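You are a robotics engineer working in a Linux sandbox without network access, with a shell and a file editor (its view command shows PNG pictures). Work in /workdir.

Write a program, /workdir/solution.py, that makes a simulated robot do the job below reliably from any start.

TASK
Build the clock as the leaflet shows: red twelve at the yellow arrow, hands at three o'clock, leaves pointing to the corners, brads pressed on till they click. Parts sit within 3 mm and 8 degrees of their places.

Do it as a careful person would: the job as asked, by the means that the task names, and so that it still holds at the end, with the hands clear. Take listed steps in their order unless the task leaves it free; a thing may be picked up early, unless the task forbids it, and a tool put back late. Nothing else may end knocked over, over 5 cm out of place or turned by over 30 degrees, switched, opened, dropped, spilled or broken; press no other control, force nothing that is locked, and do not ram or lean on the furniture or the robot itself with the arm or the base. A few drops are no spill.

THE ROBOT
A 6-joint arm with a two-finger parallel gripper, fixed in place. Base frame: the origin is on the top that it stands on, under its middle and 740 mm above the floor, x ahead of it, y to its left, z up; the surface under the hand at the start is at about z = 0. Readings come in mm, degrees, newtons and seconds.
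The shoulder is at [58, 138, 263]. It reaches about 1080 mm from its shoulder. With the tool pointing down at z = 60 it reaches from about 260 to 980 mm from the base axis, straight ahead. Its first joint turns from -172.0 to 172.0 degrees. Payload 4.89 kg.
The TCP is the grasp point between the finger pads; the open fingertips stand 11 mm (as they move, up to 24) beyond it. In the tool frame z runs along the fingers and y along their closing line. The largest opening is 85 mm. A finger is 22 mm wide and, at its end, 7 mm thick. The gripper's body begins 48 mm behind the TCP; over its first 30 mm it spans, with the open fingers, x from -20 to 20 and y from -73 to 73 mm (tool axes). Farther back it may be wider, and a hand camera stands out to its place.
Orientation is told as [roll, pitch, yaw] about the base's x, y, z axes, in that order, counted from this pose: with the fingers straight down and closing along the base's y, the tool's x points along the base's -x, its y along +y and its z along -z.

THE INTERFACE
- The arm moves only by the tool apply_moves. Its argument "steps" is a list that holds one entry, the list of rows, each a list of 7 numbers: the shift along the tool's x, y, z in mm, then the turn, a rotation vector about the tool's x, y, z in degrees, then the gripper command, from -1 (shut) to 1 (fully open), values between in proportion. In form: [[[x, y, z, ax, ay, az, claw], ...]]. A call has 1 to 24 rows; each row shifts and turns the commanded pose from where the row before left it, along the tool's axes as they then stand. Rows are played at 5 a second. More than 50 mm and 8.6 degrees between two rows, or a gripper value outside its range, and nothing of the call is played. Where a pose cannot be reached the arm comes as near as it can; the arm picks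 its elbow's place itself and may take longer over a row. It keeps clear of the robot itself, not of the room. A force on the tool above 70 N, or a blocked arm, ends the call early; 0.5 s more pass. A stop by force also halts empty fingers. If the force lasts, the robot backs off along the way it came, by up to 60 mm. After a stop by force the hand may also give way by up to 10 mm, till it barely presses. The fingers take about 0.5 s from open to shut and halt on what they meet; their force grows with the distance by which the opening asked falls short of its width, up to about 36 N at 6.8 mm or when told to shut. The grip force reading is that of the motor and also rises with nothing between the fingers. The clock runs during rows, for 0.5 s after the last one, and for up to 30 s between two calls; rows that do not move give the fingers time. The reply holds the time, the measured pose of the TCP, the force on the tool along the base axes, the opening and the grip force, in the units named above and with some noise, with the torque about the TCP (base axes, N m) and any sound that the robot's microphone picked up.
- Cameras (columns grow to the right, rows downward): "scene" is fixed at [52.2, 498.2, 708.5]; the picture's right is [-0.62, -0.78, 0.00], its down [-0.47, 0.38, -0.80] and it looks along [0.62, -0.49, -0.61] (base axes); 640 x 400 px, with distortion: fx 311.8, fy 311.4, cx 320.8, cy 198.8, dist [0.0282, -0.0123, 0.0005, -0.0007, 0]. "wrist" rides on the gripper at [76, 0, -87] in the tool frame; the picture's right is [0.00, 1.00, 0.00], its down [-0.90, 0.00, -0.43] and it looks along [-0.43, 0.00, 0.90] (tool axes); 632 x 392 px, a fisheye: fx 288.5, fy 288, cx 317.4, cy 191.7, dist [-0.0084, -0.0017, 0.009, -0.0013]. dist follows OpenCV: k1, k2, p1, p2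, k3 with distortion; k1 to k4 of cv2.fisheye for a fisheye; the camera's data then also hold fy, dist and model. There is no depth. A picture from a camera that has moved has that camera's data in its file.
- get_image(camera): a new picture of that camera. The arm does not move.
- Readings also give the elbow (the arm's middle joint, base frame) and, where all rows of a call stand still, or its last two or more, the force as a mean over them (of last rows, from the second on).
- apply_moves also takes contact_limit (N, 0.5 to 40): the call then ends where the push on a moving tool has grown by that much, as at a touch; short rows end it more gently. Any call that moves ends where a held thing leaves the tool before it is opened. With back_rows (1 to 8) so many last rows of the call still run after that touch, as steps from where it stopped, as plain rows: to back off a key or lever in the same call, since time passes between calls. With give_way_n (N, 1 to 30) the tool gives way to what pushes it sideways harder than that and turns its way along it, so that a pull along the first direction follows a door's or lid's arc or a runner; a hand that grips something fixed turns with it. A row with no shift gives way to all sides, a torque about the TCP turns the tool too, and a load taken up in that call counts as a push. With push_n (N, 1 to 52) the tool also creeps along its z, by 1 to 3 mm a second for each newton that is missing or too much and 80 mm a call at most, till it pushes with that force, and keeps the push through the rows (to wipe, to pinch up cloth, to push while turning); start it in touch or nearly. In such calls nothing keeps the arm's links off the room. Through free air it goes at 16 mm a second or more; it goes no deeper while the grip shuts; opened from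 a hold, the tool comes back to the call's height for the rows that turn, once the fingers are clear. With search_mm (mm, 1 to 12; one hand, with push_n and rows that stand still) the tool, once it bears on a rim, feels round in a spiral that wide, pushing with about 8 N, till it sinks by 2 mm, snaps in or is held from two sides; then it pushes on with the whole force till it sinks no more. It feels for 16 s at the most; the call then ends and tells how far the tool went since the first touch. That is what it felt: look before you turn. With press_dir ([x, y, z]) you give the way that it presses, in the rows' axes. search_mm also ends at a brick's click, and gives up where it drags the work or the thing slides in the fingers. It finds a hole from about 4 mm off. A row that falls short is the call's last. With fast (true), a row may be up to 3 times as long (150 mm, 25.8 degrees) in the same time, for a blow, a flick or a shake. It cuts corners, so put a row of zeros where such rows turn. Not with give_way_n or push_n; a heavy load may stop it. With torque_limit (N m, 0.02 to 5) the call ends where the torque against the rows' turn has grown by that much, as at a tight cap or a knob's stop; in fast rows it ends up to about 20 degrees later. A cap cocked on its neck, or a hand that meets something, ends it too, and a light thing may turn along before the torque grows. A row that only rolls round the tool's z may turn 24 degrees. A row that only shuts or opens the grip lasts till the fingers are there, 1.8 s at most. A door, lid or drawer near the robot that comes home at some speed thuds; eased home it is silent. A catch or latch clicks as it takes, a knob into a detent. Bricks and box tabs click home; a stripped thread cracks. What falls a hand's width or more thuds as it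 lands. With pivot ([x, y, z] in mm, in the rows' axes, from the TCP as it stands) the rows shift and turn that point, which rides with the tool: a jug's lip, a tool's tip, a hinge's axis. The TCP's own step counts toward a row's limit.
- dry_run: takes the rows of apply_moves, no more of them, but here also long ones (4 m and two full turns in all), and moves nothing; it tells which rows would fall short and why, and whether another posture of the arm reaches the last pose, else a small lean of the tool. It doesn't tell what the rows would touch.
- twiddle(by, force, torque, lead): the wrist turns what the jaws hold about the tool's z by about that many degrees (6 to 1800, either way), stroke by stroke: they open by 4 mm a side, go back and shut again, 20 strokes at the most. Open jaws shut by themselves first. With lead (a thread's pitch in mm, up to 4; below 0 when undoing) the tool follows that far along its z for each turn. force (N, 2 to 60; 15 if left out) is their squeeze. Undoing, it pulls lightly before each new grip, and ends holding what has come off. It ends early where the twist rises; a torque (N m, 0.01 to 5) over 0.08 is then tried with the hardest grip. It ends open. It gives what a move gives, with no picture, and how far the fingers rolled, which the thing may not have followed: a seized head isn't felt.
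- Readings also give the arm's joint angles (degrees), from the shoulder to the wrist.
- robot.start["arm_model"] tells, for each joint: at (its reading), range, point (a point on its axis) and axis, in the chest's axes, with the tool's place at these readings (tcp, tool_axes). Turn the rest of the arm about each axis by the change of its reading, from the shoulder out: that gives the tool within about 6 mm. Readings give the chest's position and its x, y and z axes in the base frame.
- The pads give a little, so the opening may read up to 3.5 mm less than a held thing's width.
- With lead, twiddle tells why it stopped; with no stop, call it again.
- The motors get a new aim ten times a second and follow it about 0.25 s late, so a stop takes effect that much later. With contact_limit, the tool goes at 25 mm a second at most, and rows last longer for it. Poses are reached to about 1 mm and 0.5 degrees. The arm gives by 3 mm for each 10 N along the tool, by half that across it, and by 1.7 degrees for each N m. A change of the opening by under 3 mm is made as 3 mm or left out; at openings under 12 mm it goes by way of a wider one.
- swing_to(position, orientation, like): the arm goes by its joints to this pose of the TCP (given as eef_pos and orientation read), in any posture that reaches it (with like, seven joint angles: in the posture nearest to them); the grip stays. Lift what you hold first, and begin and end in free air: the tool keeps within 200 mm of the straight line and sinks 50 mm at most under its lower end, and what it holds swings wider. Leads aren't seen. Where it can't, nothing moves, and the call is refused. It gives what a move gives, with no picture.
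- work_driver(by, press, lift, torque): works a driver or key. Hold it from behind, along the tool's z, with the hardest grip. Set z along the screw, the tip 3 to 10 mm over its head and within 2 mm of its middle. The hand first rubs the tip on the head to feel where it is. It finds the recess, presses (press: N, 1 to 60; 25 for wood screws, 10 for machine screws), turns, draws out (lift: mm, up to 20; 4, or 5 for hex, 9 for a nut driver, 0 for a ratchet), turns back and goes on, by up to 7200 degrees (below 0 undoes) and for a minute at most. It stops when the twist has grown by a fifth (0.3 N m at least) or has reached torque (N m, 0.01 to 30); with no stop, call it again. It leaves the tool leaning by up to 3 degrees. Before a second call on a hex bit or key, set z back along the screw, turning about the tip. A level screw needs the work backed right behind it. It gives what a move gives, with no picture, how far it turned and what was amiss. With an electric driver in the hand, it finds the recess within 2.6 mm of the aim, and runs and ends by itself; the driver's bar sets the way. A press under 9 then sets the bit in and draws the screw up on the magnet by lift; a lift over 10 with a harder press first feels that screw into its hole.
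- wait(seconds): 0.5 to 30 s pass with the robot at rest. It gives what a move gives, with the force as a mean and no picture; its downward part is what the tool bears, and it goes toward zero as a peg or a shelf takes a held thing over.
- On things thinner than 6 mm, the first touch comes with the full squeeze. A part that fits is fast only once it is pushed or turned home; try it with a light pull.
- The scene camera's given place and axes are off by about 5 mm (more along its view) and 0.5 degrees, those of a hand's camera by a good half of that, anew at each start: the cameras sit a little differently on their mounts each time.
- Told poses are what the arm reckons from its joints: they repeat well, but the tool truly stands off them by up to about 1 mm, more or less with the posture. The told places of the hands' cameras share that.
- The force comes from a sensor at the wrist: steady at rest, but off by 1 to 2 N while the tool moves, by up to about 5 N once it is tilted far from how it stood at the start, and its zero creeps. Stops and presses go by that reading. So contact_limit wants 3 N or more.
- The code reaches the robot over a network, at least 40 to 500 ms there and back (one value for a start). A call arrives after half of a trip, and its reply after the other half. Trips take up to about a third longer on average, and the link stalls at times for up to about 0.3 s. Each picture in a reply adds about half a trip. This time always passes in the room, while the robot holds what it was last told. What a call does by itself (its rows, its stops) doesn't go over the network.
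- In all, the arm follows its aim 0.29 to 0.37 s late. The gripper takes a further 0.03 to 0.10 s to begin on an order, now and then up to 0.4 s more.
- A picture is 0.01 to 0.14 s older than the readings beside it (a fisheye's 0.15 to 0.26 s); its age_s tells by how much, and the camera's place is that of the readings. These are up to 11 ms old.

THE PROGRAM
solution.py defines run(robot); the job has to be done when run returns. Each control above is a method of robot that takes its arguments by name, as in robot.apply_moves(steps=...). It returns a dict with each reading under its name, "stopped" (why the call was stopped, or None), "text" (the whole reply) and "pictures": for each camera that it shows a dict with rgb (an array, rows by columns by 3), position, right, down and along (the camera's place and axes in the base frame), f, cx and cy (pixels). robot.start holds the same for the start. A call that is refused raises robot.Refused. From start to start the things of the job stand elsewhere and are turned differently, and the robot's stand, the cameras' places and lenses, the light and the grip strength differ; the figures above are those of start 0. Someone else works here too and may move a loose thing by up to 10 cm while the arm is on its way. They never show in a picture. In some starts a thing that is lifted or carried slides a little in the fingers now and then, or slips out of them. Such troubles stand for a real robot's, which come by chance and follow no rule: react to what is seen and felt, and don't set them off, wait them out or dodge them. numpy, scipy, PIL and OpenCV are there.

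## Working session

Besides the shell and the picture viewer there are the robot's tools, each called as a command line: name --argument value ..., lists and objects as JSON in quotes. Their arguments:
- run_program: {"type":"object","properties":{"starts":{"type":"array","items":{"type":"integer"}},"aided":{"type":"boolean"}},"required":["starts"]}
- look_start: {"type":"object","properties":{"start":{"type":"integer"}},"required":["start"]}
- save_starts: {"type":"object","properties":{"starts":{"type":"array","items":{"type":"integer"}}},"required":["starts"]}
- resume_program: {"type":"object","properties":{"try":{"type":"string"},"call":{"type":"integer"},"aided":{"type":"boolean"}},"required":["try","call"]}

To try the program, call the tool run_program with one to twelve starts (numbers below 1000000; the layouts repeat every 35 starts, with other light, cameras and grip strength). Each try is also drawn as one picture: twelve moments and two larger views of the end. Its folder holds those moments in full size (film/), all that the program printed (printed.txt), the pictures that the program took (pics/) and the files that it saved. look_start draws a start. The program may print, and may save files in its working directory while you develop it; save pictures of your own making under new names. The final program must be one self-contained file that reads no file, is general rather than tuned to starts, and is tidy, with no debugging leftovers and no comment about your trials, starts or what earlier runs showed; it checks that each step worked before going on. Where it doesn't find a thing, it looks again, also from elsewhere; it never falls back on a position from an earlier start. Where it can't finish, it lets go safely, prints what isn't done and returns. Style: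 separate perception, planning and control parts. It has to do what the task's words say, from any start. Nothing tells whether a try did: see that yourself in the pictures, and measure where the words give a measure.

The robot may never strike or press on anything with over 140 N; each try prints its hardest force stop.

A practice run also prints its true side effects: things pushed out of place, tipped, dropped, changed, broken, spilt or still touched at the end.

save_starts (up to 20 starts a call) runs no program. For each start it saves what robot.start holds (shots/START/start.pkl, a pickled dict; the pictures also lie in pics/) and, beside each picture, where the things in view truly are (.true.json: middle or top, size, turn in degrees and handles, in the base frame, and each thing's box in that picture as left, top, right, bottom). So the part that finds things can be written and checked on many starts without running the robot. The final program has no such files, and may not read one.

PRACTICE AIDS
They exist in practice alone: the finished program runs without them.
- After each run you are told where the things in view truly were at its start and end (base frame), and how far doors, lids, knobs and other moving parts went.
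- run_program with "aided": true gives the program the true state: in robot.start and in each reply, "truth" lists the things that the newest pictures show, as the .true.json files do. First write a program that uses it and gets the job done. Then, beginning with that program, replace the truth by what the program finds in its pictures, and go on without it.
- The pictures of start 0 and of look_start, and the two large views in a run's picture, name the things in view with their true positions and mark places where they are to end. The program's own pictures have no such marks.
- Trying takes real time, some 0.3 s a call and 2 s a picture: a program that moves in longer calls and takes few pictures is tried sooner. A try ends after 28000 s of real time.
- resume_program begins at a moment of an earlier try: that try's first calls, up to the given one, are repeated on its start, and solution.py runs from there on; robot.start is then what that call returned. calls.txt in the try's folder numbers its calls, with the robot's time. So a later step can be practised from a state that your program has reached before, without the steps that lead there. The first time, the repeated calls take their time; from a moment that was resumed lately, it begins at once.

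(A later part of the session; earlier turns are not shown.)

```bash
cd /workdir && cat src/m_scout.py src/n_builder.py src/z_run.py
```

```text
# ======================================================================================
# Looking about: taking the hand camera where the scene needs it.
# ======================================================================================

class Trouble(Exception):
    """A step has not worked."""


class Scout:
    """Moves the hand about and keeps the scene up to date."""

    # Spots on and round the mat that are looked at, in a first and in a second round.
    SURVEYS = ([(x, -100) for x in (300, 120, -120, -330)]
               + [(x, 40) for x in (-420, -270, -120, 120, 270, 420)]
               + [(x, 185) for x in (420, 290, 150, 0, -150, -290, -420)],
               [(x, -200) for x in (-480, -320, -160, 0, 160, 320, 480)]
               + [(x, -30) for x in (490, 350, 200, 0, -200, -350, -490)]
               + [(x, 120) for x in (-490, -350, -210, -70, 70, 210, 350, 490)]
               + [(x, 260) for x in (430, 280, -280, -430)])

    def __init__(self, arm, planner, scene):
        self.arm, self.planner, self.scene = arm, planner, scene

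    def picture(self):
        return self.arm.picture(self.scene.camera)

    def travel(self, goal, space, gap=12, load=np.zeros((0, 3))):
        """Takes the tool to the goal by a free way; False if there is none or it is cut short."""
        ways = self.planner.routes(self.arm.tool, goal, space, self.arm.opening, gap, load)
        way = first(filter(self.arm.can_follow, itertools.islice(ways, 12)))
        return way is not None and self.arm.move(way)

    def set_opening(self, opening, space):
        """Opens or shuts the empty jaws, first rising clear of what they would sweep over."""
        low, high = sorted([opening, self.arm.opening])
        if high - low > 2:
            swept = np.vstack([pad_points(low, (high - low) / 2), hand_points(high)])
            lack = 6 - space.clearance(self.arm.tool[None], swept, 3)[0]
            if 0 < lack < 100:
                self.arm.lift(lack + 1)
            self.arm.set_opening(opening)

    def look_at(self, target, reach, space, gap=14, wish=None, unlike=()):
        """A list with a picture of the target from about that far, or an empty one."""
        self.set_opening(WIDEST, space)
        places = self.planner.viewpoint(target, reach, space, self.arm.opening, gap, self.arm.tool,
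                                        wish, unlike)
        for place in itertools.islice(places, 6):
            if self.travel(place, space, gap):
                return [self.picture()]
        return []

    def look_round(self, target, reach, gap=14):
        """Pictures of the target from two sides."""
        space = map_of(self.scene)
        views = self.look_at(target, reach, space, gap)
        return views + self.look_at(target, reach, space, gap, None, [target - v.eye for v in views])

    def overview(self):
        """Pictures of the whole table from high up."""
        self.arm.move([shifted(self.arm.tool, (335 - self.arm.tool[2, 3]) * Z)])
        base, space, views = self.planner.kinematics.points[0] * (1, 1, 0), map_of(self.scene), []
        for bearing in (30, -10, -50):
            if self.travel(tool_pose(base + turn(Z, bearing) @ X * 420 + 335 * Z, bearing), space):
                views.append(self.picture())
        return views

    def find_workplace(self):
        """Finds the plaque and the mat, calibrates the camera on the plaque, and finds the parts."""
        scene, views = self.scene, self.overview()
        if not (scene.find_plaque(views) and scene.find_mat(views)):
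            raise Trouble("the plaque and the mat are not to be seen")
        space, middle, close = map_of(scene), scene.plaque[:3, 3], []
        for yaw, back, tilt in ((-120, 87, 0), (-90, 122, 25), (-40, 122, 0), (0, 122, 30),
                                (40, 87, 0), (90, 122, 25), (120, 87, 0)):
            yaw += heading(middle)
            direction = turn(Z, yaw) @ turn(Y, -tilt) @ -Z
            if self.travel(tool_pose(middle - back * direction, yaw, direction), space, 25):
                close.append(self.picture())
        if not scene.calibrate(close):
            raise Trouble("the camera could not be calibrated on the plaque")
        views = self.survey(self.SURVEYS[0])
        scene.find_racks(views + close)
        self.gather(views)

    def survey(self, spots):
        space, mat = map_of(self.scene), self.scene.mat
        return [view for spot in spots for view in self.look_at(
            apply(mat, (*spot, 2)), 235, space, 30, -Z + 0.15 * mat[:3, 1])]

    def gather(self, views):
        """Finds the missing parts in the pictures, and takes a closer look at doubtful ones."""
        scene = self.scene
        for part in scene.find_parts(scene.missing(), views):
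            if part.kind in scene.missing() and not claimed(part.middle, scene.parts):
                scene.parts.append(part)
                self.inspect(part)

    def inspect(self, part, reach=8):
        """Measures a part afresh from two sides; if it isn't there, it is struck off the scene."""
        views = self.look_round(part.middle, 135 + part.kind.radius / 2)
        seen = self.scene.refit(part, views, reach)
        found = seen is not None and seen.quality > LIKELY
        if found:
            part.pose, part.quality, part.close_views = seen.pose, seen.quality, views
        else:
            self.scene.parts.remove(part)
        return found

    def review(self, part):
        """Finds a part again that may have rolled or been pushed a little way."""
        if not self.inspect(part, 18):
            self.search_near(part.middle)

    def find_plaque_again(self):
        self.scene.find_plaque(self.overview())

    def search_near(self, point):
        """Looks for missing parts round a point."""
        self.gather(self.look_round(np.array([*point[:2], MAT_TOP]), 230, 35))

    def look_into(self, seat):
        """Looks whether a missing part has dropped into its seat."""
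        part = Part(seat.kind, self.scene.plaque @ seat.pose, 0)
        views = self.look_round(part.middle, 135 + part.kind.radius / 2)
        part = self.scene.on_seat(part, seat, views)
        if part.quality > SURE:
            part.close_views = views
            self.scene.parts.append(part)

    def find(self, seat):
        """A loose part for the seat, measured well enough to plan a grasp, or None.

        One that is in the seat's way comes first, and one that has given trouble last."""
        scene, kind, surveys = self.scene, seat.kind, list(self.SURVEYS)
        place = (scene.plaque @ seat.pose)[:3, 3]
        while True:
            loose = [part for part in scene.parts if part.kind is kind and part.seat is None]
            if loose:
                part = min(loose, key=lambda part: (
                    not part.covers(place, 20), part.troubles // 2,
                    -scene.floor_at(part.middle)[0], part.tilt))
                if part.close_views or (part.tilt < 0.1 and kind is not SPRIG) or self.inspect(part):
                    return part
                self.search_near(part.middle)
            elif surveys:
                self.gather(self.survey(surveys.pop(0)))
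                if surveys and all(part.kind is not kind or part.seat for part in scene.parts):
                    self.look_into(seat)
            else:
                return None
# ======================================================================================
# The job: taking each part to its seat, and checking it there.
# ======================================================================================

class Hold:
    """A part in the jaws: the tool's pose in its frame, its width there, and the opening under
    which the jaws can no longer have it as they took it."""

    def __init__(self, part, grasp, width, least):
        self.part, self.grasp, self.width, self.least = part, grasp, width, least


class Builder:
    """Builds the clock seat by seat; what goes wrong in a step is looked at and tried again."""

    TRIES = 16
    ASIDES = (0, 0, 1.8, -1.8, 3.4, -3.4)
    PUSHES, PRESSES = (4, 7, 10, 10, 10), (15, 28, 40, 52)
    BACK = pose(-GraspPlanner.APPROACH * Z)

    def __init__(self, scout):
        self.scout, self.arm, self.scene = scout, scout.arm, scout.scene
        self.grasps, self.hold = GraspPlanner(scout.planner), None

    def vacant(self):
        return [seat for seat in SEATS if all(part.seat is not seat for part in self.scene.parts)]

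    def build(self):
        """Fills the seats in order, then puts right whatever the last look finds amiss."""
        for _ in range(5):
            for seat in self.vacant():
                self.fill(seat)
            amiss = self.audit()
            if not amiss:
                return
            self.put_right(amiss[0])
        raise Trouble(f"the {amiss[0].kind.name} does not sit as it should")

    def withdraw(self):
        """Sets down what the jaws may still hold, and takes the hand up and clear."""
        arm = self.arm
        if self.hold is not None:
            with contextlib.suppress(Trouble):
                self.set_down(self.hold)
        arm.lift(max(0, 120 - arm.tool[2, 3]))
        arm.set_opening(WIDEST)

    def fill(self, seat):
        """Puts a part into the seat, trying again in other ways if that doesn't work."""
        for _ in range(self.TRIES):
            part = self.scout.find(seat)
            if part is None:
                raise Trouble(f"no loose {seat.kind.name} is to be found")
            try:
                if self.put_in(part, seat):
                    part.seat = seat
                    return
            except Trouble as trouble:
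                part.troubles += 1
                print(f"{seat.name}: {trouble}")
        raise Trouble(f"the {seat.name} could not be put in place")

    def put_in(self, part, seat):
        """Takes the part to its seat, or a step toward that; True once it sits there."""
        scene, clicks = self.scene, self.arm.clicks
        if not scene.sits(part, seat):
            transfer = self.plan(part, seat) if len(part.failed) < 3 else None
            if transfer is None:
                self.rearrange(part)
                return False
            self.assemble(self.take(part, transfer), seat, transfer)
        self.confirm(part, seat)
        for _ in range(2):
            if (scene.is_home(part, seat) and abs(scene.askew(part, seat)) > 4.5
                    and self.turn_round(part, seat)):
                self.confirm(part, seat)
        if part.kind is BRAD and scene.sits(part, seat) and self.arm.clicks == clicks:
            self.snap(part)
        return scene.sits(part, seat)

    def plan(self, part, seat):
        """The move into the seat. A sprig that can't go in as it belongs goes in turned at first,
        and then less so with every move."""
        scene, space, swings = self.scene, map_of(self.scene, part), [0]
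        if part.kind is SPRIG:
            askew = abs(scene.askew(part, seat)) if scene.is_home(part, seat) else FREE_SWING
            swings += [askew - 15] * int(askew > 30)
        return first(transfer for swing in swings for transfer in
                     self.grasps.transfers(part, Assembling(seat, scene.plaque, swing), space))

    # ---- taking, carrying and setting down --------------------------------------------

    def grip(self, part, transfer):
        """Measures a part once more from close by, and shuts the jaws on it."""
        arm, scene, width = self.arm, self.scene, transfer.width
        space, planned = map_of(scene), part.pose @ transfer.grasp
        note("take", part.kind.name, part.pose[:3, 3], part.tilt, "w", width, transfer.gap, "tilt", angle(planned[:3, 2], -Z), angle((transfer.goal @ transfer.grasp)[:3, 2], -Z), "tip", apply(transfer.grasp, fingertip(width) * Z), "short", transfer.short)
        self.scout.set_opening(width + 2 * transfer.gap, space)
        if not self.scout.travel(planned @ self.BACK, space):
            part.failed.append(planned)
            raise Trouble("the hand found no way to the part")
        part.doubted = not (scene.measure(part, self.scout.picture()) or part.doubted)
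        if part.doubted:
            self.scout.review(part)
            raise Trouble("the part does not seem to lie as it did")
        tool = part.pose @ transfer.grasp
        note("measured", tool[:3, 3] - planned[:3, 3], turn_between(planned, tool), truth(part.kind, part.pose))
        arrived = arm.reach(tool, 5, contact_limit=4) or distance(arm.tool, tool) < 1.5
        grasp = transfer.grasp @ pose(apply(invert(tool), arm.tool[:3, 3]) * (1, 0, 1))
        if arrived:
            arm.squeeze(part.kind.squeezes(width))
        narrowest = 0.62 * width - 1 if part.kind.is_soft else width - 6
        gripped = arrived and arm.holds(narrowest) and arm.opening < width + 2
        note("grip", arm.opening, arm.reply["finger_force"], apply(invert(tool), arm.tool[:3, 3]))
        if not gripped:
            part.failed.append(planned)
            self.let_go(width if arrived else arm.opening - 2 * GraspPlanner.RELEASE_GAP)
            self.scout.review(part)
            raise Trouble("the jaws did not close on the part as planned")
        self.hold = Hold(part, grasp, width, arm.opening - 4.5)
        return self.hold

    def take(self, part, transfer):
        """Grips a part and lifts it clear."""
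        hold, corners = self.grip(part, transfer), apply(part.pose, part.kind.corners)
        self.arm.lift(10 + max(0, map_of(self.scene, part).at(corners, 3).max() - corners[:, 2].min()))
        part.close_views = []
        self.check(hold)
        return hold

    def check(self, hold):
        """If the part has left the jaws, looks for it."""
        if not self.arm.holds(hold.least):
            self.scene.parts.remove(hold.part)
            self.hold = None
            self.scout.search_near(self.arm.tool[:3, 3])
            raise Trouble("the part has slipped out of the fingers")

    def carry(self, hold, goal, space):
        """Takes the held part to a pose; False if there is no way."""
        load = apply(invert(hold.grasp), hold.part.kind.corners)
        arrived = self.scout.travel(goal @ hold.grasp, space, 9, load)
        self.check(hold)
        return arrived

    def let_go(self, width):
        self.hold = None
        self.arm.set_opening(width + 2 * GraspPlanner.RELEASE_GAP)
        self.arm.move([self.arm.tool @ self.BACK], 12)

    def set_down(self, hold, transfer=None):
        """Sets the held part down on a free spot, and looks how it has come to lie."""
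        arm, part, space = self.arm, hold.part, map_of(self.scene, hold.part)
        others = (other for goal in self.grasps.resting_places(part, self.scene.mat, space, 16)
                  for other in self.grasps.deliveries(hold.grasp, hold.width, goal, space))
        for transfer in itertools.chain(filter(None, [transfer]), others):
            if self.carry(hold, shifted(transfer.goal, (transfer.short + 16) * Z), space):
                arm.feel_to(shifted(arm.tool, -(16 if transfer.short else 19) * Z))
                break
        else:
            arm.feel_to(shifted(arm.tool, -arm.tool[2, 3] * Z), 4)
        part.pose, part.failed = arm.tool @ invert(hold.grasp), []
        note("set down", part.pose[:3, 3], part.tilt)
        self.let_go(hold.width)
        self.scout.review(part)

    def rearrange(self, part):
        """Gets a part that can't go straight to its seat to lie better: sets it down elsewhere,
        more nearly upright, or clears its neighbours away, or else pushes one of them aside."""
        crowd = sorted((other for other in self.scene.parts if other.seat is None
                        and other.covers(part.middle, part.kind.radius + 25)),
                       key=lambda other: distance(other.pose, part.pose))
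        for move in (self.lay_better, self.shove):
            for other in crowd:
                if move(other):
                    return
        part.failed = []
        self.scout.review(part)
        raise Trouble("there is no way to grip the part")

    def lay_better(self, part):
        """Moves a part to a free spot of the mat; False if there is no grasp for that."""
        space = map_of(self.scene, part)
        transfer = len(part.failed) < 5 and first(
            transfer for goal in self.grasps.resting_places(part, self.scene.mat, space)
            for transfer in self.grasps.transfers(part, goal, space))
        if transfer:
            self.set_down(self.take(part, transfer), transfer)
        return bool(transfer)

    def shove(self, part):
        """Tips a part over, or pushes it to a handier spot, with the shut fingertips; False if
        there is no room for that."""
        arm, space = self.arm, map_of(self.scene)
        pushes = itertools.chain(self.grasps.topplings(part, self.scene),
                                 self.grasps.shoves(part, self.scene))
        for start, end in itertools.islice(pushes, 4):
            self.scout.set_opening(0, space)
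            if self.scout.travel(start @ self.BACK @ self.BACK, space):
                if arm.reach(start, 5, contact_limit=4):
                    arm.feel_to(end, 4)
                    note("shove", start[:3, 3], end[:3, 3], arm.tool[:3, 3])
                    way, pushed = unit((end - start)[:3, 3]), distance(start, arm.tool) - 11
                    part.pose = shifted(part.pose, np.clip(pushed, 0, GraspPlanner.SHOVE) * way)
                    part.failed = []
                    arm.move([shifted(arm.tool, -4 * way)])
                arm.move([arm.tool @ self.BACK @ self.BACK], 12)
                self.scout.review(part)
                return True
        return False

    # ---- seating -----------------------------------------------------------------------

    def assemble(self, hold, seat, transfer):
        """Brings the held part into its seat and lets go, or else sets it down."""
        scene, part = self.scene, hold.part
        home = invert(scene.plaque) @ transfer.goal
        for attempt, aside in enumerate(self.ASIDES):
            home = self.line_up(hold, seat, home, attempt > 0)
            if home is None:
                break
            tool = scene.plaque @ home @ hold.grasp
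            engaged = self.lower(hold, seat, shifted(tool, aside * unit(tool[:3, 0] * (1, 1, 0))))
            if engaged or not self.arm.holds(hold.least):
                part.pose = scene.plaque @ home
                return self.let_go(hold.width)
            self.arm.lift(8)
        self.set_down(hold)
        raise Trouble("the part did not go into its seat")

    def line_up(self, hold, seat, home, wary):
        """The pose on the plaque to which the held part can now be lowered, or None.

        A sprig goes in about as it has come to lie in the jaws, since the fingers have little room."""
        scene = self.scene
        for _ in range(3):
            if not self.hover(hold, seat, home, wary):
                break
            if hold.part.kind is not SPRIG:
                return home
            askew = turn_between(scene.plaque @ seat.pose, self.arm.tool @ invert(hold.grasp))[2]
            goal = Assembling(seat, scene.plaque, 90, askew * (abs(askew) > 8))
            transfer = first(self.grasps.deliveries(hold.grasp, hold.width, goal, map_of(scene, hold.part)))
            if transfer is None:
                break
            home = invert(scene.plaque) @ transfer.goal
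            note("line up", askew, turn_between(seat.pose, home)[2], transfer.short)
            if abs(turn_between(seat.pose, home)[2] - askew) < 10:
                return home
        return None

    def hover(self, hold, seat, home, wary):
        """Brings the held part over its seat, and measures both; False if that doesn't work.

        The first look is from above all posts, in case the plaque has been moved, and the plaque
        is measured only from where the camera looks down on it."""
        scene, kind = self.scene, hold.part.kind
        low, looking_down = seat.entry + 10, 115 - apply(home @ hold.grasp, CAMERA_PLACE)[2]
        arriving = distance(self.arm.tool, scene.plaque @ home @ hold.grasp) > low + 10
        high = max(low, looking_down, (62 - seat.pose[2, 3]) * arriving)
        for height in [high, low] if high > low + 8 else [low]:
            for _ in range(3):
                if not self.carry(hold, shifted(scene.plaque @ home, height * Z), map_of(scene, hold.part)):
                    return False
                view = self.scout.picture()
                held = apply(view.tool @ invert(hold.grasp), kind.solid)
                if height < looking_down - 20 or scene.follow_plaque([view], [held]):
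                    break
                self.scout.find_plaque_again()
            else:
                return False
        note("before", truth(kind, view.tool @ invert(hold.grasp), view.tool))
        grasp = scene.in_hand(kind, view, hold.grasp, hold.width, wary)
        hold.grasp = hold.grasp if grasp is None else grasp
        note("after ", truth(kind, view.tool @ invert(hold.grasp), view.tool))
        return grasp is not None

    def lower(self, hold, seat, tool):
        """Lowers the tool nearly to this pose, as the fingers allow; True if the part engages.

        A part that touches on the way is pushed harder as long as it gets on; a soft one only once
        it has entered. One that lands beside its hole or post tells how far down it reaches."""
        arm, kind = self.arm, hold.part.kind
        low = max(1.6, self.grasps.shortfalls(tool[None], hold.width, map_of(self.scene, hold.part))[0])
        arm.reach(shifted(tool, (seat.entry + 4) * Z), 5, contact_limit=4)
        note("above", (arm.tool - tool)[:2, 3])
        height, engaged = np.inf, np.clip(low + 2, seat.entry - 7, seat.entry - 2.5)
        for force in self.PUSHES:
            touched = arm.feel_to(shifted(arm.tool, (tool[2, 3] + low - arm.tool[2, 3]) * Z), force=force)
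            before, height = height, arm.tool[2, 3] - tool[2, 3]
            note("height", height, low, arm.force)
            at_rim = touched and -2.3 < height - seat.entry < (3.1 if kind.has_stem else 7)
            stuck = at_rim and (kind.is_soft or height > before - 0.4)
            if stuck or height < min(engaged, max(low + 2, seat.entry / 2)):
                break
        if at_rim and kind is not RING:
            hold.grasp = shifted(hold.grasp, (height - seat.entry + 0.4) * Z)
        return height < engaged

    def confirm(self, part, seat):
        """Measures a part that should be in its seat; if it isn't there, looks for it."""
        scene, scout = self.scene, self.scout
        views = [scout.picture()]
        scene.follow_plaque(views, [part.solid])
        seen = scene.on_seat(part, seat, views)
        if seen.quality < SURE or not scene.sits(seen, seat):
            views = scout.look_round(part.middle, 135 + part.kind.radius / 2)
            scene.follow_plaque(views, [part.solid])
            seen = scene.on_seat(part, seat, views)
        note("seated", truth(part.kind, seen.pose), truth(part.kind, scene.plaque @ seat.pose))
        if seen.quality < LIKELY:
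            scout.review(part)
            raise Trouble("the part is not in its seat")
        part.pose, part.close_views, part.failed = seen.pose, views, []

    def snap(self, brad):
        """Presses a brad with the shut fingertips, harder and harder, until it clicks."""
        arm, space, clicks = self.arm, map_of(self.scene), self.arm.clicks
        top = np.array([*brad.pose[:2, 3], brad.solid[..., 2].max()])
        self.scout.set_opening(0, space)
        for swing in (0, 45, -45, 90, -90):
            tool = tool_pose(top + fingertip(0) * Z, yaw_of(arm.tool) + swing)
            if self.grasps.workable(tool[None], space, 0)[0] and self.scout.travel(shifted(tool, 10 * Z), space, 5):
                arm.feel_to(shifted(tool, -3 * Z))
                for force in self.PRESSES:
                    if arm.clicks == clicks:
                        arm.press(force)
                        note("press", force, arm.tool[2, 3] - tool[2, 3])
                arm.lift(30)
                break
        if arm.clicks == clicks:
            raise Trouble("the brad did not click")

    # ---- the last look -----------------------------------------------------------------

    def audit(self):
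        """Looks at the parts that later work may have disturbed; gives those that sit badly."""
        scene, amiss = self.scene, []
        for seats in AUDITS:
            middle = np.mean([(scene.plaque @ seat.pose)[:3, 3] for seat in seats], axis=0)
            views = self.scout.look_round(middle, 165)
            scene.follow_plaque(views)
            for part in [part for part in scene.parts if part.seat in seats]:
                seen = scene.on_seat(part, part.seat, views)
                note("audit", part.seat.name, truth(part.kind, seen.pose))
                if seen.quality > LIKELY and scene.sits(seen, part.seat):
                    part.pose = seen.pose
                else:
                    amiss.append(part)
        return amiss

    def put_right(self, part):
        """Turns a clock hand to its hour, or marks a flower or sprig to be seated anew."""
        if part.kind in CLOCK_HANDS:
            part.pose = self.scene.on_seat(part, part.seat, self.scout.look_round(part.middle, 150)).pose
            self.turn_round(part, part.seat)
        elif part.kind.has_stem:
            part.seat = None
            self.scout.review(part)

    def turn_round(self, part, seat):
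        """Turns a part in its seat the way that it has to point; False if that can't be done."""
        if part.kind is SPRIG:
            return self.turn_sprig(part, seat)
        return part.kind is not RING and self.turn_hand(part, seat)

    def turn_sprig(self, sprig, seat):
        """Takes a sprig by its hub and turns it in its eyelet."""
        scene, space = self.scene, map_of(self.scene, sprig)
        transfer = first(self.grasps.transfers(sprig, Turning(seat, scene.plaque), space))
        if transfer is None:
            return False
        hold = self.grip(sprig, transfer)
        askew, raised = scene.askew(sprig, seat), shifted(self.arm.tool, max(1, transfer.short) * Z)
        arc = turns_about(sprig.pose[:3, 3], np.linspace(0, -askew, 2 + int(abs(askew) / 6)))
        self.arm.move(arc @ raised, 4, contact_limit=6)
        note("turned sprig", askew, transfer.short, self.arm.reply["force"])
        sprig.pose = self.arm.tool @ invert(hold.grasp)
        self.let_go(hold.width)
        return True

    def turn_hand(self, hand, seat):
        """Takes the blade of a clock hand between the fingertips and swings it to its hour."""
        arm, space = self.arm, map_of(self.scene, hand)
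        home, askew = self.scene.plaque @ seat.pose, self.scene.askew(hand, seat)
        along = max(26, hand.kind.corners[:, 1].max() - 15)
        for side in (0, 180):
            grasp = pose((0, along, fingertip(8) - 1), turn(Z, 90 + side) @ TOOL_DOWN)
            arc = home @ spins(np.linspace(askew, 0, 2 + int(abs(askew) / 6))) @ grasp
            self.scout.set_opening(24, space)
            if self.grasps.workable(arc, space, 24).all() and self.scout.travel(arc[0] @ self.BACK, space):
                if arm.reach(arc[0], 5, contact_limit=4):
                    arm.set_opening(15)
                    arm.move(arc, 4, contact_limit=6)
                    arm.reach(arc[-1])
                    arm.set_opening(4)
                    note("turned", askew, arm.opening, apply(invert(arc[-1]), arm.tool[:3, 3]))
                hand.pose = home
                self.let_go(14)
                return True
        return False
def run(robot):
    scout = Scout(Arm(robot), Planner(Kinematics(robot.start)), Scene())
    builder = Builder(scout)
    try:
        scout.find_workplace()
        builder.build()
        print("The clock is built.")
    except (Trouble, robot.Refused) as trouble:
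        left = ", ".join(seat.name for seat in builder.vacant()) or "nothing"
        print(f"Not finished: {trouble}. Still to be put in place: {left}.")
    builder.withdraw()
```

```bash
cd /workdir && cat src/k_arm.py src/i_grasps.py && cat dev_hooks.py dev_run.py
```

```text
# ======================================================================================
# Control: moving the arm and the jaws.
# ======================================================================================

class Arm:
    """Plays lists of tool poses on the robot and keeps its latest readings."""

    ROWS_PER_CALL = 24
    STEP, TURN = 44.0, 7.6
    GRAIN = np.array([1, 1, 1, 0.5, 0.5, 0.5])    # the arm moves by whole multiples of these

    def __init__(self, robot):
        self.robot = robot
        self.reply, self.clicks = robot.start, 0
        self.claw = float(np.clip(2 * robot.start["opening"] / WIDEST - 1, -1, 1))

    @property
    def tool(self):
        rotation = Rotation.from_euler("xyz", self.reply["orientation"], degrees=True)
        return pose(self.reply["eef_pos"], rotation.as_matrix() @ TOOL_DOWN)

    @property
    def opening(self):
        return self.reply["opening"]

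    @property
    def force(self):
        return np.array(self.reply["force"])

    def holds(self, width):
        """Whether the jaws press on something that is at least this wide."""
        return self.opening > width and self.reply["finger_force"] > 0.8

    @property
    def stopped(self):
        return bool(self.reply["stopped"]) or any("out of reach" in key for key in self.reply)

    @property
    def jolted(self):
        """Whether the robot stopped for a thing that has only stirred in the jaws."""
        return "left the tool" in self.reply["text"] and self.holds(2)

    def row(self, start, goal):
        change = np.hstack([apply(invert(start), goal[:3, 3]), turn_between(start, goal)])
        return (change / self.GRAIN).round() * self.GRAIN

    def subdivided(self, poses, step):
        """The way from the present pose through these, in steps that fit into one row each."""
        way = []
        for start, goal in zip([self.tool, *poses], poses):
            count = int(max(distance(start, goal) / step,
                            np.linalg.norm(turn_between(start, goal)) / self.TURN)) + 1
            way += [blend(start, goal, k / count) for k in range(1, count + 1)]
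        return way

    def rows(self, way):
        rows, last = [], self.tool
        for goal in way:
            row = self.row(last, goal)
            rows.append([*row.tolist(), self.claw])
            last = last @ nudged(np.eye(4), row)
        return rows

    def still(self, count):
        return [[0.0] * 6 + [self.claw]] * count

    def play(self, rows, **options):
        """Plays the rows; False if the robot stopped on the way."""
        for k in range(0, len(rows), self.ROWS_PER_CALL):
            self.reply = self.robot.apply_moves(steps=[rows[k:k + self.ROWS_PER_CALL]], **options)
            self.clicks += any(sound in str(self.reply.get("heard")) for sound in ("snap", "click"))
            if self.stopped:
                return False
        return True

    def can_follow(self, poses):
        """Whether the robot itself finds all of these poses in reach, one after the other."""
        poses = poses[::-(len(poses) // self.ROWS_PER_CALL + 1)][::-1]
        rows = [[*self.row(a, b).tolist(), self.claw] for a, b in zip([self.tool, *poses], poses)]
        return "would fall short" not in self.robot.dry_run(steps=[rows])

    def move(self, poses, step=STEP, rest=2, **options):
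        """Moves through the poses; False if the robot is stopped on the way by more than a jolt."""
        for _ in range(8):
            way = self.subdivided(poses, step)
            if self.play(self.rows(way) + self.still(rest), **options):
                return True
            if not self.jolted:
                break
            gone = np.argmin([distance(self.tool, T) + np.linalg.norm(turn_between(self.tool, T))
                              for T in way])
            poses = way[min(gone + 1, len(way) - 1):]
        return False

    def reach(self, goal, step=STEP, **options):
        """Moves straight to the goal, and then by what is still amiss."""
        for _ in range(3):
            if not self.move([goal], step, 1, **options):
                return False
            if (np.abs(apply(invert(self.tool), goal[:3, 3])) < 0.6).all():
                break
        return True

    def lift(self, height):
        return self.move([shifted(self.tool, height * Z)], 12, 0)

    def feel_to(self, goal, step=2.5, force=4):
        """Moves slowly to the goal; True if the tool touches something on the way."""
        return not self.move([goal], step, 0, contact_limit=force)

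    def press(self, force):
        """Pushes straight down with this force."""
        down = self.tool[:3, :3].T @ -Z
        self.play(self.still(6), push_n=force, press_dir=down.tolist())

    def set_opening(self, opening):
        self.claw = float(np.clip(2 * opening / WIDEST - 1, -1, 1))
        self.play(self.still(4))

    def squeeze(self, openings):
        """Shuts the jaws to one opening after the other, and a step more if they press on nothing."""
        for opening in openings:
            self.set_opening(opening)
        if opening > 20 and not self.holds(0):
            self.set_opening(opening - 3)

    def picture(self, camera):
        reply = self.robot.get_image(camera="wrist")
        return View(camera, reply["pictures"]["wrist"], self.tool, self.opening)
# ======================================================================================
# Planning: how to take a part so that it can be put where it belongs.
# ======================================================================================

def surface_points(triangles, spacing=1.5):
    count = int(np.linalg.norm(triangles - np.roll(triangles, 1, axis=1), axis=2).max() / spacing) + 2
    a, b = np.triu_indices(count + 1)
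    shares = np.stack([a, b - a, count - b], axis=1) / count
    points = (shares @ triangles).reshape(-1, 3)
    return points[np.unique((points / spacing).round(), axis=0, return_index=True)[1]]


def stem_hidden(kind, tools):
    """For tool poses in a part's frame, whether the part hides its own stem from the camera."""
    triangles = kind.shape.triangles
    return kind.has_stem & hidden_behind(triangles[triangles[..., 2].min(axis=1) > -1], -8 * Z,
                                         placed_by(tools, CAMERA_PLACE[None])[:, 0])


def twelve_hidden(kind, tools):
    """For tool poses in a part's frame, whether it is the ring with its twelve far from the camera."""
    return (kind is RING) & (np.sum((TWELVE - tools[:, :3, 3]) * tools[:, :3, 0], axis=1) < 25)


def bearing_cost(lines, across, depth, aside):
    """What it costs that pads which reach this deep cover only so much of the lines.

    They have to reach past a line, in the direction across it, or a round part is squeezed out."""
    cost, past = abs(aside) / 4 + 0.15 * max(0, 4 - depth), 2.6 * np.abs(across)
    for line in lines:
        length = 0.5 * len(line)
        covered = 0.5 * np.sum((line[:, 2] + past[2] < depth - 0.3)
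                               & (np.abs(line[:, 0] - aside) + past[0] < 11))
        if covered < min(3.9, 0.6 * length) or depth > len(lines[0]) / 4 + 5:
            return np.inf
        cost += 0.5 * max(0, min(0.85 * length, 9) - covered)
    return cost


@functools.lru_cache(None)
def grasps_of(kind):
    """Every way to hold a part: tool poses in the part's frame, their widths and their costs."""
    surface = surface_points(kind.solid)
    poses, widths, costs = [], [], []
    for handle in kind.handles:
        centre, sides = pose(np.concatenate(handle.lines).mean(axis=0)), handle.sides
        tip = fingertip(handle.width * (0.75 if kind.is_soft else 1))
        for pitch, flip in itertools.product(np.arange(-180, 180, 6.0), (0, 180)[:1 + bool(handle.offset)]):
            level = centre @ pose(rotation=turn(Y, pitch) @ turn(Z, flip) @ TOOL_DOWN)
            lines = [apply(invert(level), line) for line in handle.lines]
            tools = sides @ level @ pose((5 - tip) * Z)
            blind = 1.8 * (stem_hidden(kind, tools) | twelve_hidden(kind, tools))
            in_the_way = []
            for side in sides[:1] if kind.is_round else sides:
                points = apply(invert(side @ level), surface)
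                out = np.abs(points[:, 1]) - handle.width / 2
                in_the_way.append(points[(out > (2 if kind.is_soft and handle.offset else 0.7)) & (out < 14)])
            for depth, aside in itertools.product(np.arange(-1.5, 12.1, 1.0), (0, -2, 2, -4, 4, -7.5, 7.5)):
                cost = handle.awkward + bearing_cost(lines, level[0, :3], depth, aside)
                if np.isfinite(cost):
                    free = np.resize([not np.any((np.abs(points[:, 0] - aside) < 11.8)
                                                 & (points[:, 2] < depth + 1.2))
                                      for points in in_the_way], len(sides))
                    poses.append(sides[free] @ level @ pose((aside, 0, depth - tip)))
                    widths += [handle.width] * free.sum()
                    costs.append(cost + blind[free])
    return np.concatenate(poses).astype(np.float32), np.array(widths), np.concatenate(costs)


class Transfer:
    """A planned move of a part: the grasp in its frame, the jaws' width and the gap a side as they
    come, the part's pose at the goal, and how far above that the fingertips let it come."""

    def __init__(self, grasp, width, gap, goal, short):
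        self.grasp, self.width, self.gap, self.goal, self.short = grasp, width, gap, goal, short


class Assembling:
    """The goal of putting a part into its seat, at best turned by askew from how it belongs, and
    at most by the swing from that."""

    def __init__(self, seat, plaque, swing=0, askew=0):
        self.placed, self.kind = plaque @ seat.pose, seat.kind
        self.most_short = seat.entry - min(0.4 * seat.entry, 7)
        turns = askew + 15 * np.arange(-(swing // 15), swing // 15 + 1)
        turns = np.arange(-165, 181, 15) if seat.any_turn else turns[np.abs(turns) <= FREE_SWING]
        self.turns = turns_about(self.placed[:3, 3], turns)
        self.costs = np.abs(turns - askew) / 30 * (not seat.any_turn)

    def aim(self, grasps):
        """For each grasp, the part's pose at the goal and what the tool's tilt there costs."""
        goals = np.tile(self.placed, (len(grasps), 1, 1))
        if self.kind is BOBBIN:
            goals[grasps[:, 2, 2] > 0] = self.placed @ pose(2 * BOBBIN.middle, turn(X, 180))
        return goals, tilt_costs(goals @ grasps)

    def turn_costs(self, goals):
        return self.costs


class Turning(Assembling):
    """The goal of turning a part round in its seat, held at the seat's axis."""

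    def aim(self, grasps):
        goals, costs = super().aim(grasps)
        off_axis = np.abs(np.sum(grasps[:, :3, 1] * grasps[:, :3, 3], axis=1))
        return goals, np.where(off_axis < 1, costs, np.inf)


class Resting:
    """The goal of setting a part down on a free spot, as nearly upright as it can lie.

    sides are the level directions from which a leaning hand can take it up again."""

    def __init__(self, kind, spot, sides, most_short):
        self.kind, self.spot, self.sides, self.most_short = kind, spot, sides, most_short
        self.turns = turns_about(spot, range(0, 360, 15))

    def aim(self, grasps):
        pitches = np.arange(-60, 61, 6.0)
        tools = np.array([turn(Y, pitch) @ TOOL_DOWN for pitch in pitches])
        rotations = tools @ grasps[:, None, :3, :3].transpose(0, 1, 3, 2)
        ups = rotations[..., 2, :]
        tilts = angle(np.abs(ups) if self.kind is BOBBIN else ups, Z)
        amiss = np.minimum(np.abs(tilts - self.kind.lying_tilt), 98) / 4.5
        falls_back = np.clip(tilts - 98, 0, 12)
        on_its_tip = 8 * np.maximum(0, -ups[..., 1]) * (not self.kind.is_round)
        costs = (pitches / 40) ** 2 + amiss + falls_back + on_its_tip
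        goals = np.tile(np.eye(4), (len(grasps), 1, 1))
        goals[:, :3, :3] = rotations[np.arange(len(grasps)), costs.argmin(axis=1)]
        goals[:, :3, 3] = self.spot - goals[:, :3, :3] @ self.kind.middle
        goals[:, 2, 3] = self.spot[2] - np.min(goals[:, 2, :3] @ self.kind.corners.T, axis=1)
        return goals, costs.min(axis=1)

    def turn_costs(self, goals):
        """What it costs that a lying part's top points to a side from which it can't be taken."""
        tops = (self.turns @ goals[:, None])[..., :3, 2] * (1, 1, 0)
        facing = np.max(unit(tops) @ self.sides.T, axis=-1, initial=0)
        return 4 * (facing < 0.98) * (np.linalg.norm(tops, axis=-1) > 0.5)


def tilt_costs(tools):
    tilts, rolls = angle(tools[:, :3, 2], -Z), np.abs(90 - angle(tools[:, :3, 1], Z))
    return np.where((tilts < 64) & (rolls < 30), (tilts / 32) ** 2 + (rolls / 12) ** 2, np.inf)


class GraspPlanner:
    """Searches the grasps of a part for the best one that works at both ends of its move."""

    APPROACH = 32.0
    RELEASE_GAP = 3.5
    SHOVE = 36.0
    # How the fingers may lean in a shove: along its way and across it.
    LEANS = ((0, 0), (0.4, 0), (0, 0.4), (0, -0.4), (-0.4, 0), (0, 1), (0, -1), (0, 1.6), (0, -1.6))
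    # Gap a side, room round and room under the fingertips, and the cost of making do with that.
    ROOMS = ((5.5, 3, 1.8, 0), (5.5, 2, 0.9, 0.5), (4, 1, 0.9, 1.3), (2.5, 1, 0.4, 2.5))

    def __init__(self, planner):
        self.planner = planner

    def workable(self, tools, space, opening):
        """Which poses the arm can come to along the fingers, and leave straight upward."""
        good = np.ones(len(tools), bool)
        for back, up in ((0, 0), (self.APPROACH, 0), (0, 30)):
            if good.any():
                there = tools[good] @ pose(-back * Z)
                there[:, 2, 3] += up
                good[good] = self.planner.arm_clear(there, space, opening)
        return good

    def rate_takes(self, tools, width, space):
        """The gap with which the fingertips fit round a part in each pose, and its cost."""
        gaps, costs = np.zeros(len(tools)), np.full(len(tools), np.inf)
        todo = np.flatnonzero(space.clearance(tools, pad_points(width, 2.5)[::7], 0) > 0)
        for gap, margin, above, cost in self.ROOMS:
            fits = space.clearance(tools[todo], pad_points(width, gap), margin) > above
            gaps[todo[fits]], costs[todo[fits]] = gap, cost
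            todo = todo[~fits]
        return gaps, costs

    def shortfalls(self, tools, width, space):
        """How far above each pose the tool has to stay for its fingertips to open freely."""
        points = pad_points(width, self.RELEASE_GAP)
        tips = points[points[:, 2] > points[:, 2].max() - 8]
        return np.maximum(0, 0.8 - space.clearance(tools, tips, 2))

    def transfers(self, part, goal, space):
        """Yields the transfers that work, about the best first, shunning grasps like failed ones."""
        grasps, widths, costs = grasps_of(part.kind)
        costs = costs + tilt_costs(part.pose @ grasps)
        for tool in part.failed:
            costs = costs + 3 * (np.einsum("nij,ij->n", (part.pose @ grasps)[:, :3, :3], tool[:3, :3]) > 2.8)
        index = np.flatnonzero(np.isfinite(costs))
        goals, goal_costs = goal.aim(grasps[index])
        keep = np.isfinite(goal_costs)
        index, goals, costs = index[keep], goals[keep], (costs[index] + goal_costs)[keep]
        grasps, widths, gaps = grasps[index].astype(float), widths[index], np.zeros(len(index))
        for width in set(widths):
            gaps[widths == width], extra = self.rate_takes(part.pose @ grasps[widths == width],
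                                                           width, space)
            costs[widths == width] += extra
        order = np.argsort(costs)[:np.isfinite(costs).sum()]
        for chunk in np.array_split(order, len(order) // 400 + 1):
            takes = part.pose @ grasps[chunk]
            shorts, totals = self.rate_leaves(goal, goals[chunk], grasps[chunk], widths[chunk], space)
            totals += (costs[chunk] + self.twist_costs(takes))[:, None]
            ranked = np.argsort(totals.min(axis=1))[:np.isfinite(totals.min(axis=1)).sum()]
            for batch in np.array_split(ranked, len(ranked) // 60 + 1):
                opening = np.max((widths + 2 * gaps)[chunk[batch]], initial=0)
                for k in batch[self.workable(takes[batch], space, opening)]:
                    n = chunk[k]
                    yield from self.best_leave(goal.turns @ goals[n], grasps[n], widths[n], gaps[n],
                                               shorts[k], totals[k], space)

    def deliveries(self, grasp, width, goal, space):
        """Yields the transfer, if there is one, that brings a part in the jaws to the goal."""
        goals = goal.aim(grasp[None])[0]
        shorts, costs = self.rate_leaves(goal, goals, grasp[None], np.array([width]), space)
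        yield from self.best_leave(goal.turns @ goals[0], grasp, width, 0, shorts[0], costs[0], space)

    def rate_leaves(self, goal, goals, grasps, widths, space):
        """For each grasp and each turn of the goal, the shortfall there and the cost."""
        leaves = goal.turns @ (goals @ grasps)[:, None]
        shorts = np.zeros(leaves.shape[:2])
        for width in set(widths):
            shorts[widths == width] = self.shortfalls(leaves[widths == width].reshape(-1, 4, 4), width,
                                                      space).reshape(-1, leaves.shape[1])
        costs = self.twist_costs(leaves) + goal.turn_costs(goals) + 0.25 * shorts
        return shorts, np.where(shorts < goal.most_short, costs, np.inf)

    def best_leave(self, goals, grasp, width, gap, shorts, costs, space):
        """A list with the transfer to the cheapest of these goals that works, or an empty one."""
        options = np.argsort(costs)[:np.isfinite(costs).sum()]
        tools = goals[options] @ grasp
        tools[:, 2, 3] += shorts[options]
        return [Transfer(grasp, width, gap, goals[k], shorts[k])
                for k in options[self.workable(tools, space, width + 2 * self.RELEASE_GAP)][:1]]

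    def twist_costs(self, tools):
        """The cost of turning the last joint from the middle of its range, steep near its ends."""
        twists = np.abs(self.planner.kinematics.twists(tools))
        return (twists / 200) ** 2 + np.maximum(0, twists - 148) / 4

    def spot_costs(self, spots, part, space):
        """How cramped and how unhandy for the arm these spots on the mat's level are for a part."""
        room = sum(0.5 * (space.at(spots, round(part.kind.radius) + extra) < spots[:, 2] + 1)
                   for extra in range(6, 70, 12))
        reach = np.linalg.norm((spots - self.planner.kinematics.points[0])[:, :2], axis=1)
        return ((reach - 540) / 190) ** 2 - room, room > 0

    def open_sides(self, spot, space):
        """The level directions from which a leaning hand comes at a spot with room to spare."""
        sides = spins(range(0, 360, 15))[:, :3, 0]
        tools = np.array([tool_pose(spot + 30 * (Z + side), heading(side), -Z - side) for side in sides])
        good = self.workable(tools, space, 55) & (self.twist_costs(tools) < 1)
        return sides[good & np.roll(good, 1) & np.roll(good, -1)]

    def resting_places(self, part, mat, space, most_short=7):
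        """Yields a few goals on other free spots of the mat: roomy, handy for the arm, and near."""
        grid = np.array(list(itertools.product(range(-400, 401, 16), range(-150, 151, 15), [0])))
        spots = apply(mat, grid[(np.abs(grid[:, :2]) + part.kind.radius + 10 < MAT_HALF).all(axis=1)])
        costs, free = self.spot_costs(spots, part, space)
        away = np.linalg.norm(spots - part.middle, axis=1)
        costs = np.where(free, costs + away / 300 + (away < 50), np.inf)
        for _ in range(3):
            spot = spots[costs.argmin()]
            if np.isfinite(costs.min()):
                yield Resting(part.kind, spot, self.open_sides(spot, space), most_short)
            costs[np.linalg.norm(spots - spot, axis=1) < 70] = np.inf

    def topplings(self, part, scene):
        """Yields the tool's first and last pose for tipping a clock hand from its side onto its foot."""
        if part.kind in CLOCK_HANDS and 60 < part.tilt < 120:
            space, way = map_of(scene, part), -unit(part.pose[:3, 2] * (1, 1, 0))
            tip = part.middle - 16 * way + (fingertip(0) + 3.5) * Z
            for side in (90, -90):
                start = tool_pose(tip, heading(way) + side)
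                path = np.array([start, shifted(start, 17 * way + 2 * Z)])
                if (self.workable(path, space, 0) & (space.clearance(path, pad_points(0), 2) > 1)).all():
                    yield path[0], path[-1]

    def shoves(self, part, scene):
        """Yields the tool's first and last pose for pushing a part aside with the shut fingertips."""
        space, low, low_without = map_of(scene, part), map_of(scene, None, True), map_of(scene, part, True)
        corners = apply(part.pose, part.kind.corners)
        foot = np.array([*part.middle[:2], corners[:, 2].min()])
        ways = spins(range(0, 360, 15))[:, :3, 0]
        costs = self.spot_costs(foot + self.SHOVE * ways + MAT_TOP * Z, part, space)[0]
        costs += [np.mean(space.at(corners + self.SHOVE * way, 12) > 60) for way in ways]
        for way in ways[np.argsort(costs)]:
            steps = np.linspace(0.2, 1, 9)[:, None] * self.SHOVE * way
            if (low_without.at(corners + steps[:, None]) > np.maximum(corners[:, 2], foot[2] + 3) + 2).any():
                continue
            aside, rear = np.cross(Z, way), np.min((corners - foot) @ way)
            for (ahead, across), side, back in itertools.product(self.LEANS, (90, -90, 0, 180), (11, 18, 26)):
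                start = tool_pose(foot + (rear - back) * way, heading(way) + side,
                                  ahead * way + across * aside - Z) @ pose(-fingertip(0) * Z)
                path = np.array([shifted(start, step) for step in np.linspace(0, steps[-1] + back * way, 12)])
                lack = 1.5 - min(low.clearance(path[:1], pad_points(0), 2)[0],
                                 low_without.clearance(path, pad_points(0), 2).min())
                path[:, 2, 3] += lack
                if (lack < max(7, np.ptp(corners[:, 2]) - 12) and self.workable(path[[0, -1]], space, 0).all()):
                    yield path[0], path[-1]
                    break
import pickle, base64, time
np.set_printoptions(suppress=True, linewidth=170, precision=2)
class Dev:
    calls=0; views=[]; start=None; verbose=False; truth=None
LOG=open('log.txt','w',buffering=1)
_print=print
def print(*a): _print(*a); _print(*a,file=LOG)
def log(*a): _print(*a,file=LOG)
def note(*a): log('   ',Dev.calls,*[round(float(x),2) if isinstance(x,(float,np.floating)) else tuple(round(float(y),2) if isinstance(y,(float,np.floating)) else y for y in x) if isinstance(x,tuple) else {k:v for k,v in x.items() if k not in BORING} if isinstance(x,dict) else x for x in a])
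BORING=('stopped','text','time_s','eef_pos','orientation','force','ft_torque','opening','finger_force','joint angles','elbow','chest position','chest axes','pictures','truth','mean force','stops so far',"joints allow a turn about the tool's z of")
class Counted:
    def __init__(self, robot):
        self._r=robot; self.start=robot.start; self.Refused=robot.Refused
    def __getattr__(self, name):
        f=getattr(self._r,name)
        def call(**k):
            Dev.calls+=1; r=f(**k)
            if r.get('truth'): Dev.truth=r['truth']['things'] if isinstance(r['truth'],dict) else r['truth']
            if name=='dry_run':
                if 'would fall short' in r: log('   #%d dry'%Dev.calls,r['would fall short'][:110])
            elif name!='get_image':
                extra={a:str(b)[:150] for a,b in r.items() if a not in BORING and 'as much as was asked' not in str(b)}
                if Dev.verbose or extra:
                    log('   #%d'%Dev.calls,{a:b for a,b in k.items() if a not in('steps','press_dir')} or '',r['eef_pos'],'F',r['force'],'op',r['opening'],r['finger_force'],extra or r['stopped'] or '')
            return r
        return call
_picture=Arm.picture
def picture(self,camera):
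    v=_picture(self,camera); Dev.views.append((Dev.calls,v.tool,v.opening)); v.number=Dev.calls; return v
Arm.picture=picture
def dump_scene(S):
    return dict(plaque=S.plaque,mat=S.mat,leaflet=S.leaflet,racks=S.racks,seat=S.camera.seat,chroma=S.camera.mat_chroma,
        parts=[(p.kind.name,p.pose,p.quality,p.seat and p.seat.name) for p in S.parts])
def load_scene(d,S):
    S.plaque,S.mat,S.leaflet,S.racks,S.camera.seat,S.camera.mat_chroma=(d[k] for k in ('plaque','mat','leaflet','racks','seat','chroma'))
    KK={k.name:k for k in KINDS}; SS={s.name:s for s in SEATS}; S.parts=[]
    for n,p,q,s in d['parts']:
        S.parts.append(Part(KK[n],p,q)); S.parts[-1].seat=SS.get(s)
    return S
CKS={}
def checkpoint(name,S,arm):
    CKS[Dev.calls]=dict(dump_scene(S),name=name,claw=arm.claw,start={k:Dev.start[k] for k in ('arm_model','chest position','chest axes')})
    pickle.dump((CKS,Dev.views),open('ck.pkl','wb')); log('== #%d %s t=%.0f cpu=%.0f'%(Dev.calls,name,arm.reply['time_s'],time.process_time()))
def setup(robot):
    robot=Counted(robot); arm=Arm(robot); S=Scene(); Dev.start=robot.start
    if 'STATE' in globals():
        Dev.calls,d=pickle.loads(base64.b64decode(STATE)); load_scene(d,S); Dev.start=d['start']; arm.claw=d['claw']
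    return robot,arm,Planner(Kinematics(Dev.start)),S
TN={'dial ring':'cream','hour hand':'short','minute hand':'long','bobbin':'wooden','brad':'silver','leaf sprig':'green'}
def truth(kind,placed,tool=None):
    if not Dev.truth: return ''
    w=kind.name.split(); c=apply(placed,(kind.corners.min(0)+kind.corners.max(0))/2)
    T=[t for t in Dev.truth if t['name'].split()[0]==TN.get(kind.name,w[0])]
    if not T: return 'T:none'
    t=min(T,key=lambda t:np.linalg.norm(t['centre']-c)); d=t['centre']-c
    if tool is not None: d=d@tool[:3,:3]
    return 'T:%s yaw%+.1f tilt %d/%.0f'%(d.round(1),0 if kind.is_round and kind is not RING else wrap(t['yaw']-heading(placed[:3,0])),t['tilt'],angle(placed[:3,2],Z))
_fill,_audit=Builder.fill,Builder.audit
def fill(self,seat):
    self.arm.play(self.arm.still(1)); checkpoint(seat.name,self.scene,self.arm); return _fill(self,seat)
def audit(self):
    self.arm.play(self.arm.still(1)); checkpoint('audit',self.scene,self.arm); r=_audit(self)
    if r: print('audit',[p.seat.name for p in r])
    return r
Builder.fill,Builder.audit=fill,audit
def run(robot):
    robot,arm,P,S=setup(robot); scout=Scout(arm,P,S); B=Builder(scout)
    try:
        if S.plaque is None: scout.find_workplace()
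        B.build(); print('BUILT')
    except Trouble as t: print('FAILED',t)
    finally:
        arm.play(arm.still(1)); checkpoint('end',S,arm)
    B.withdraw()
```

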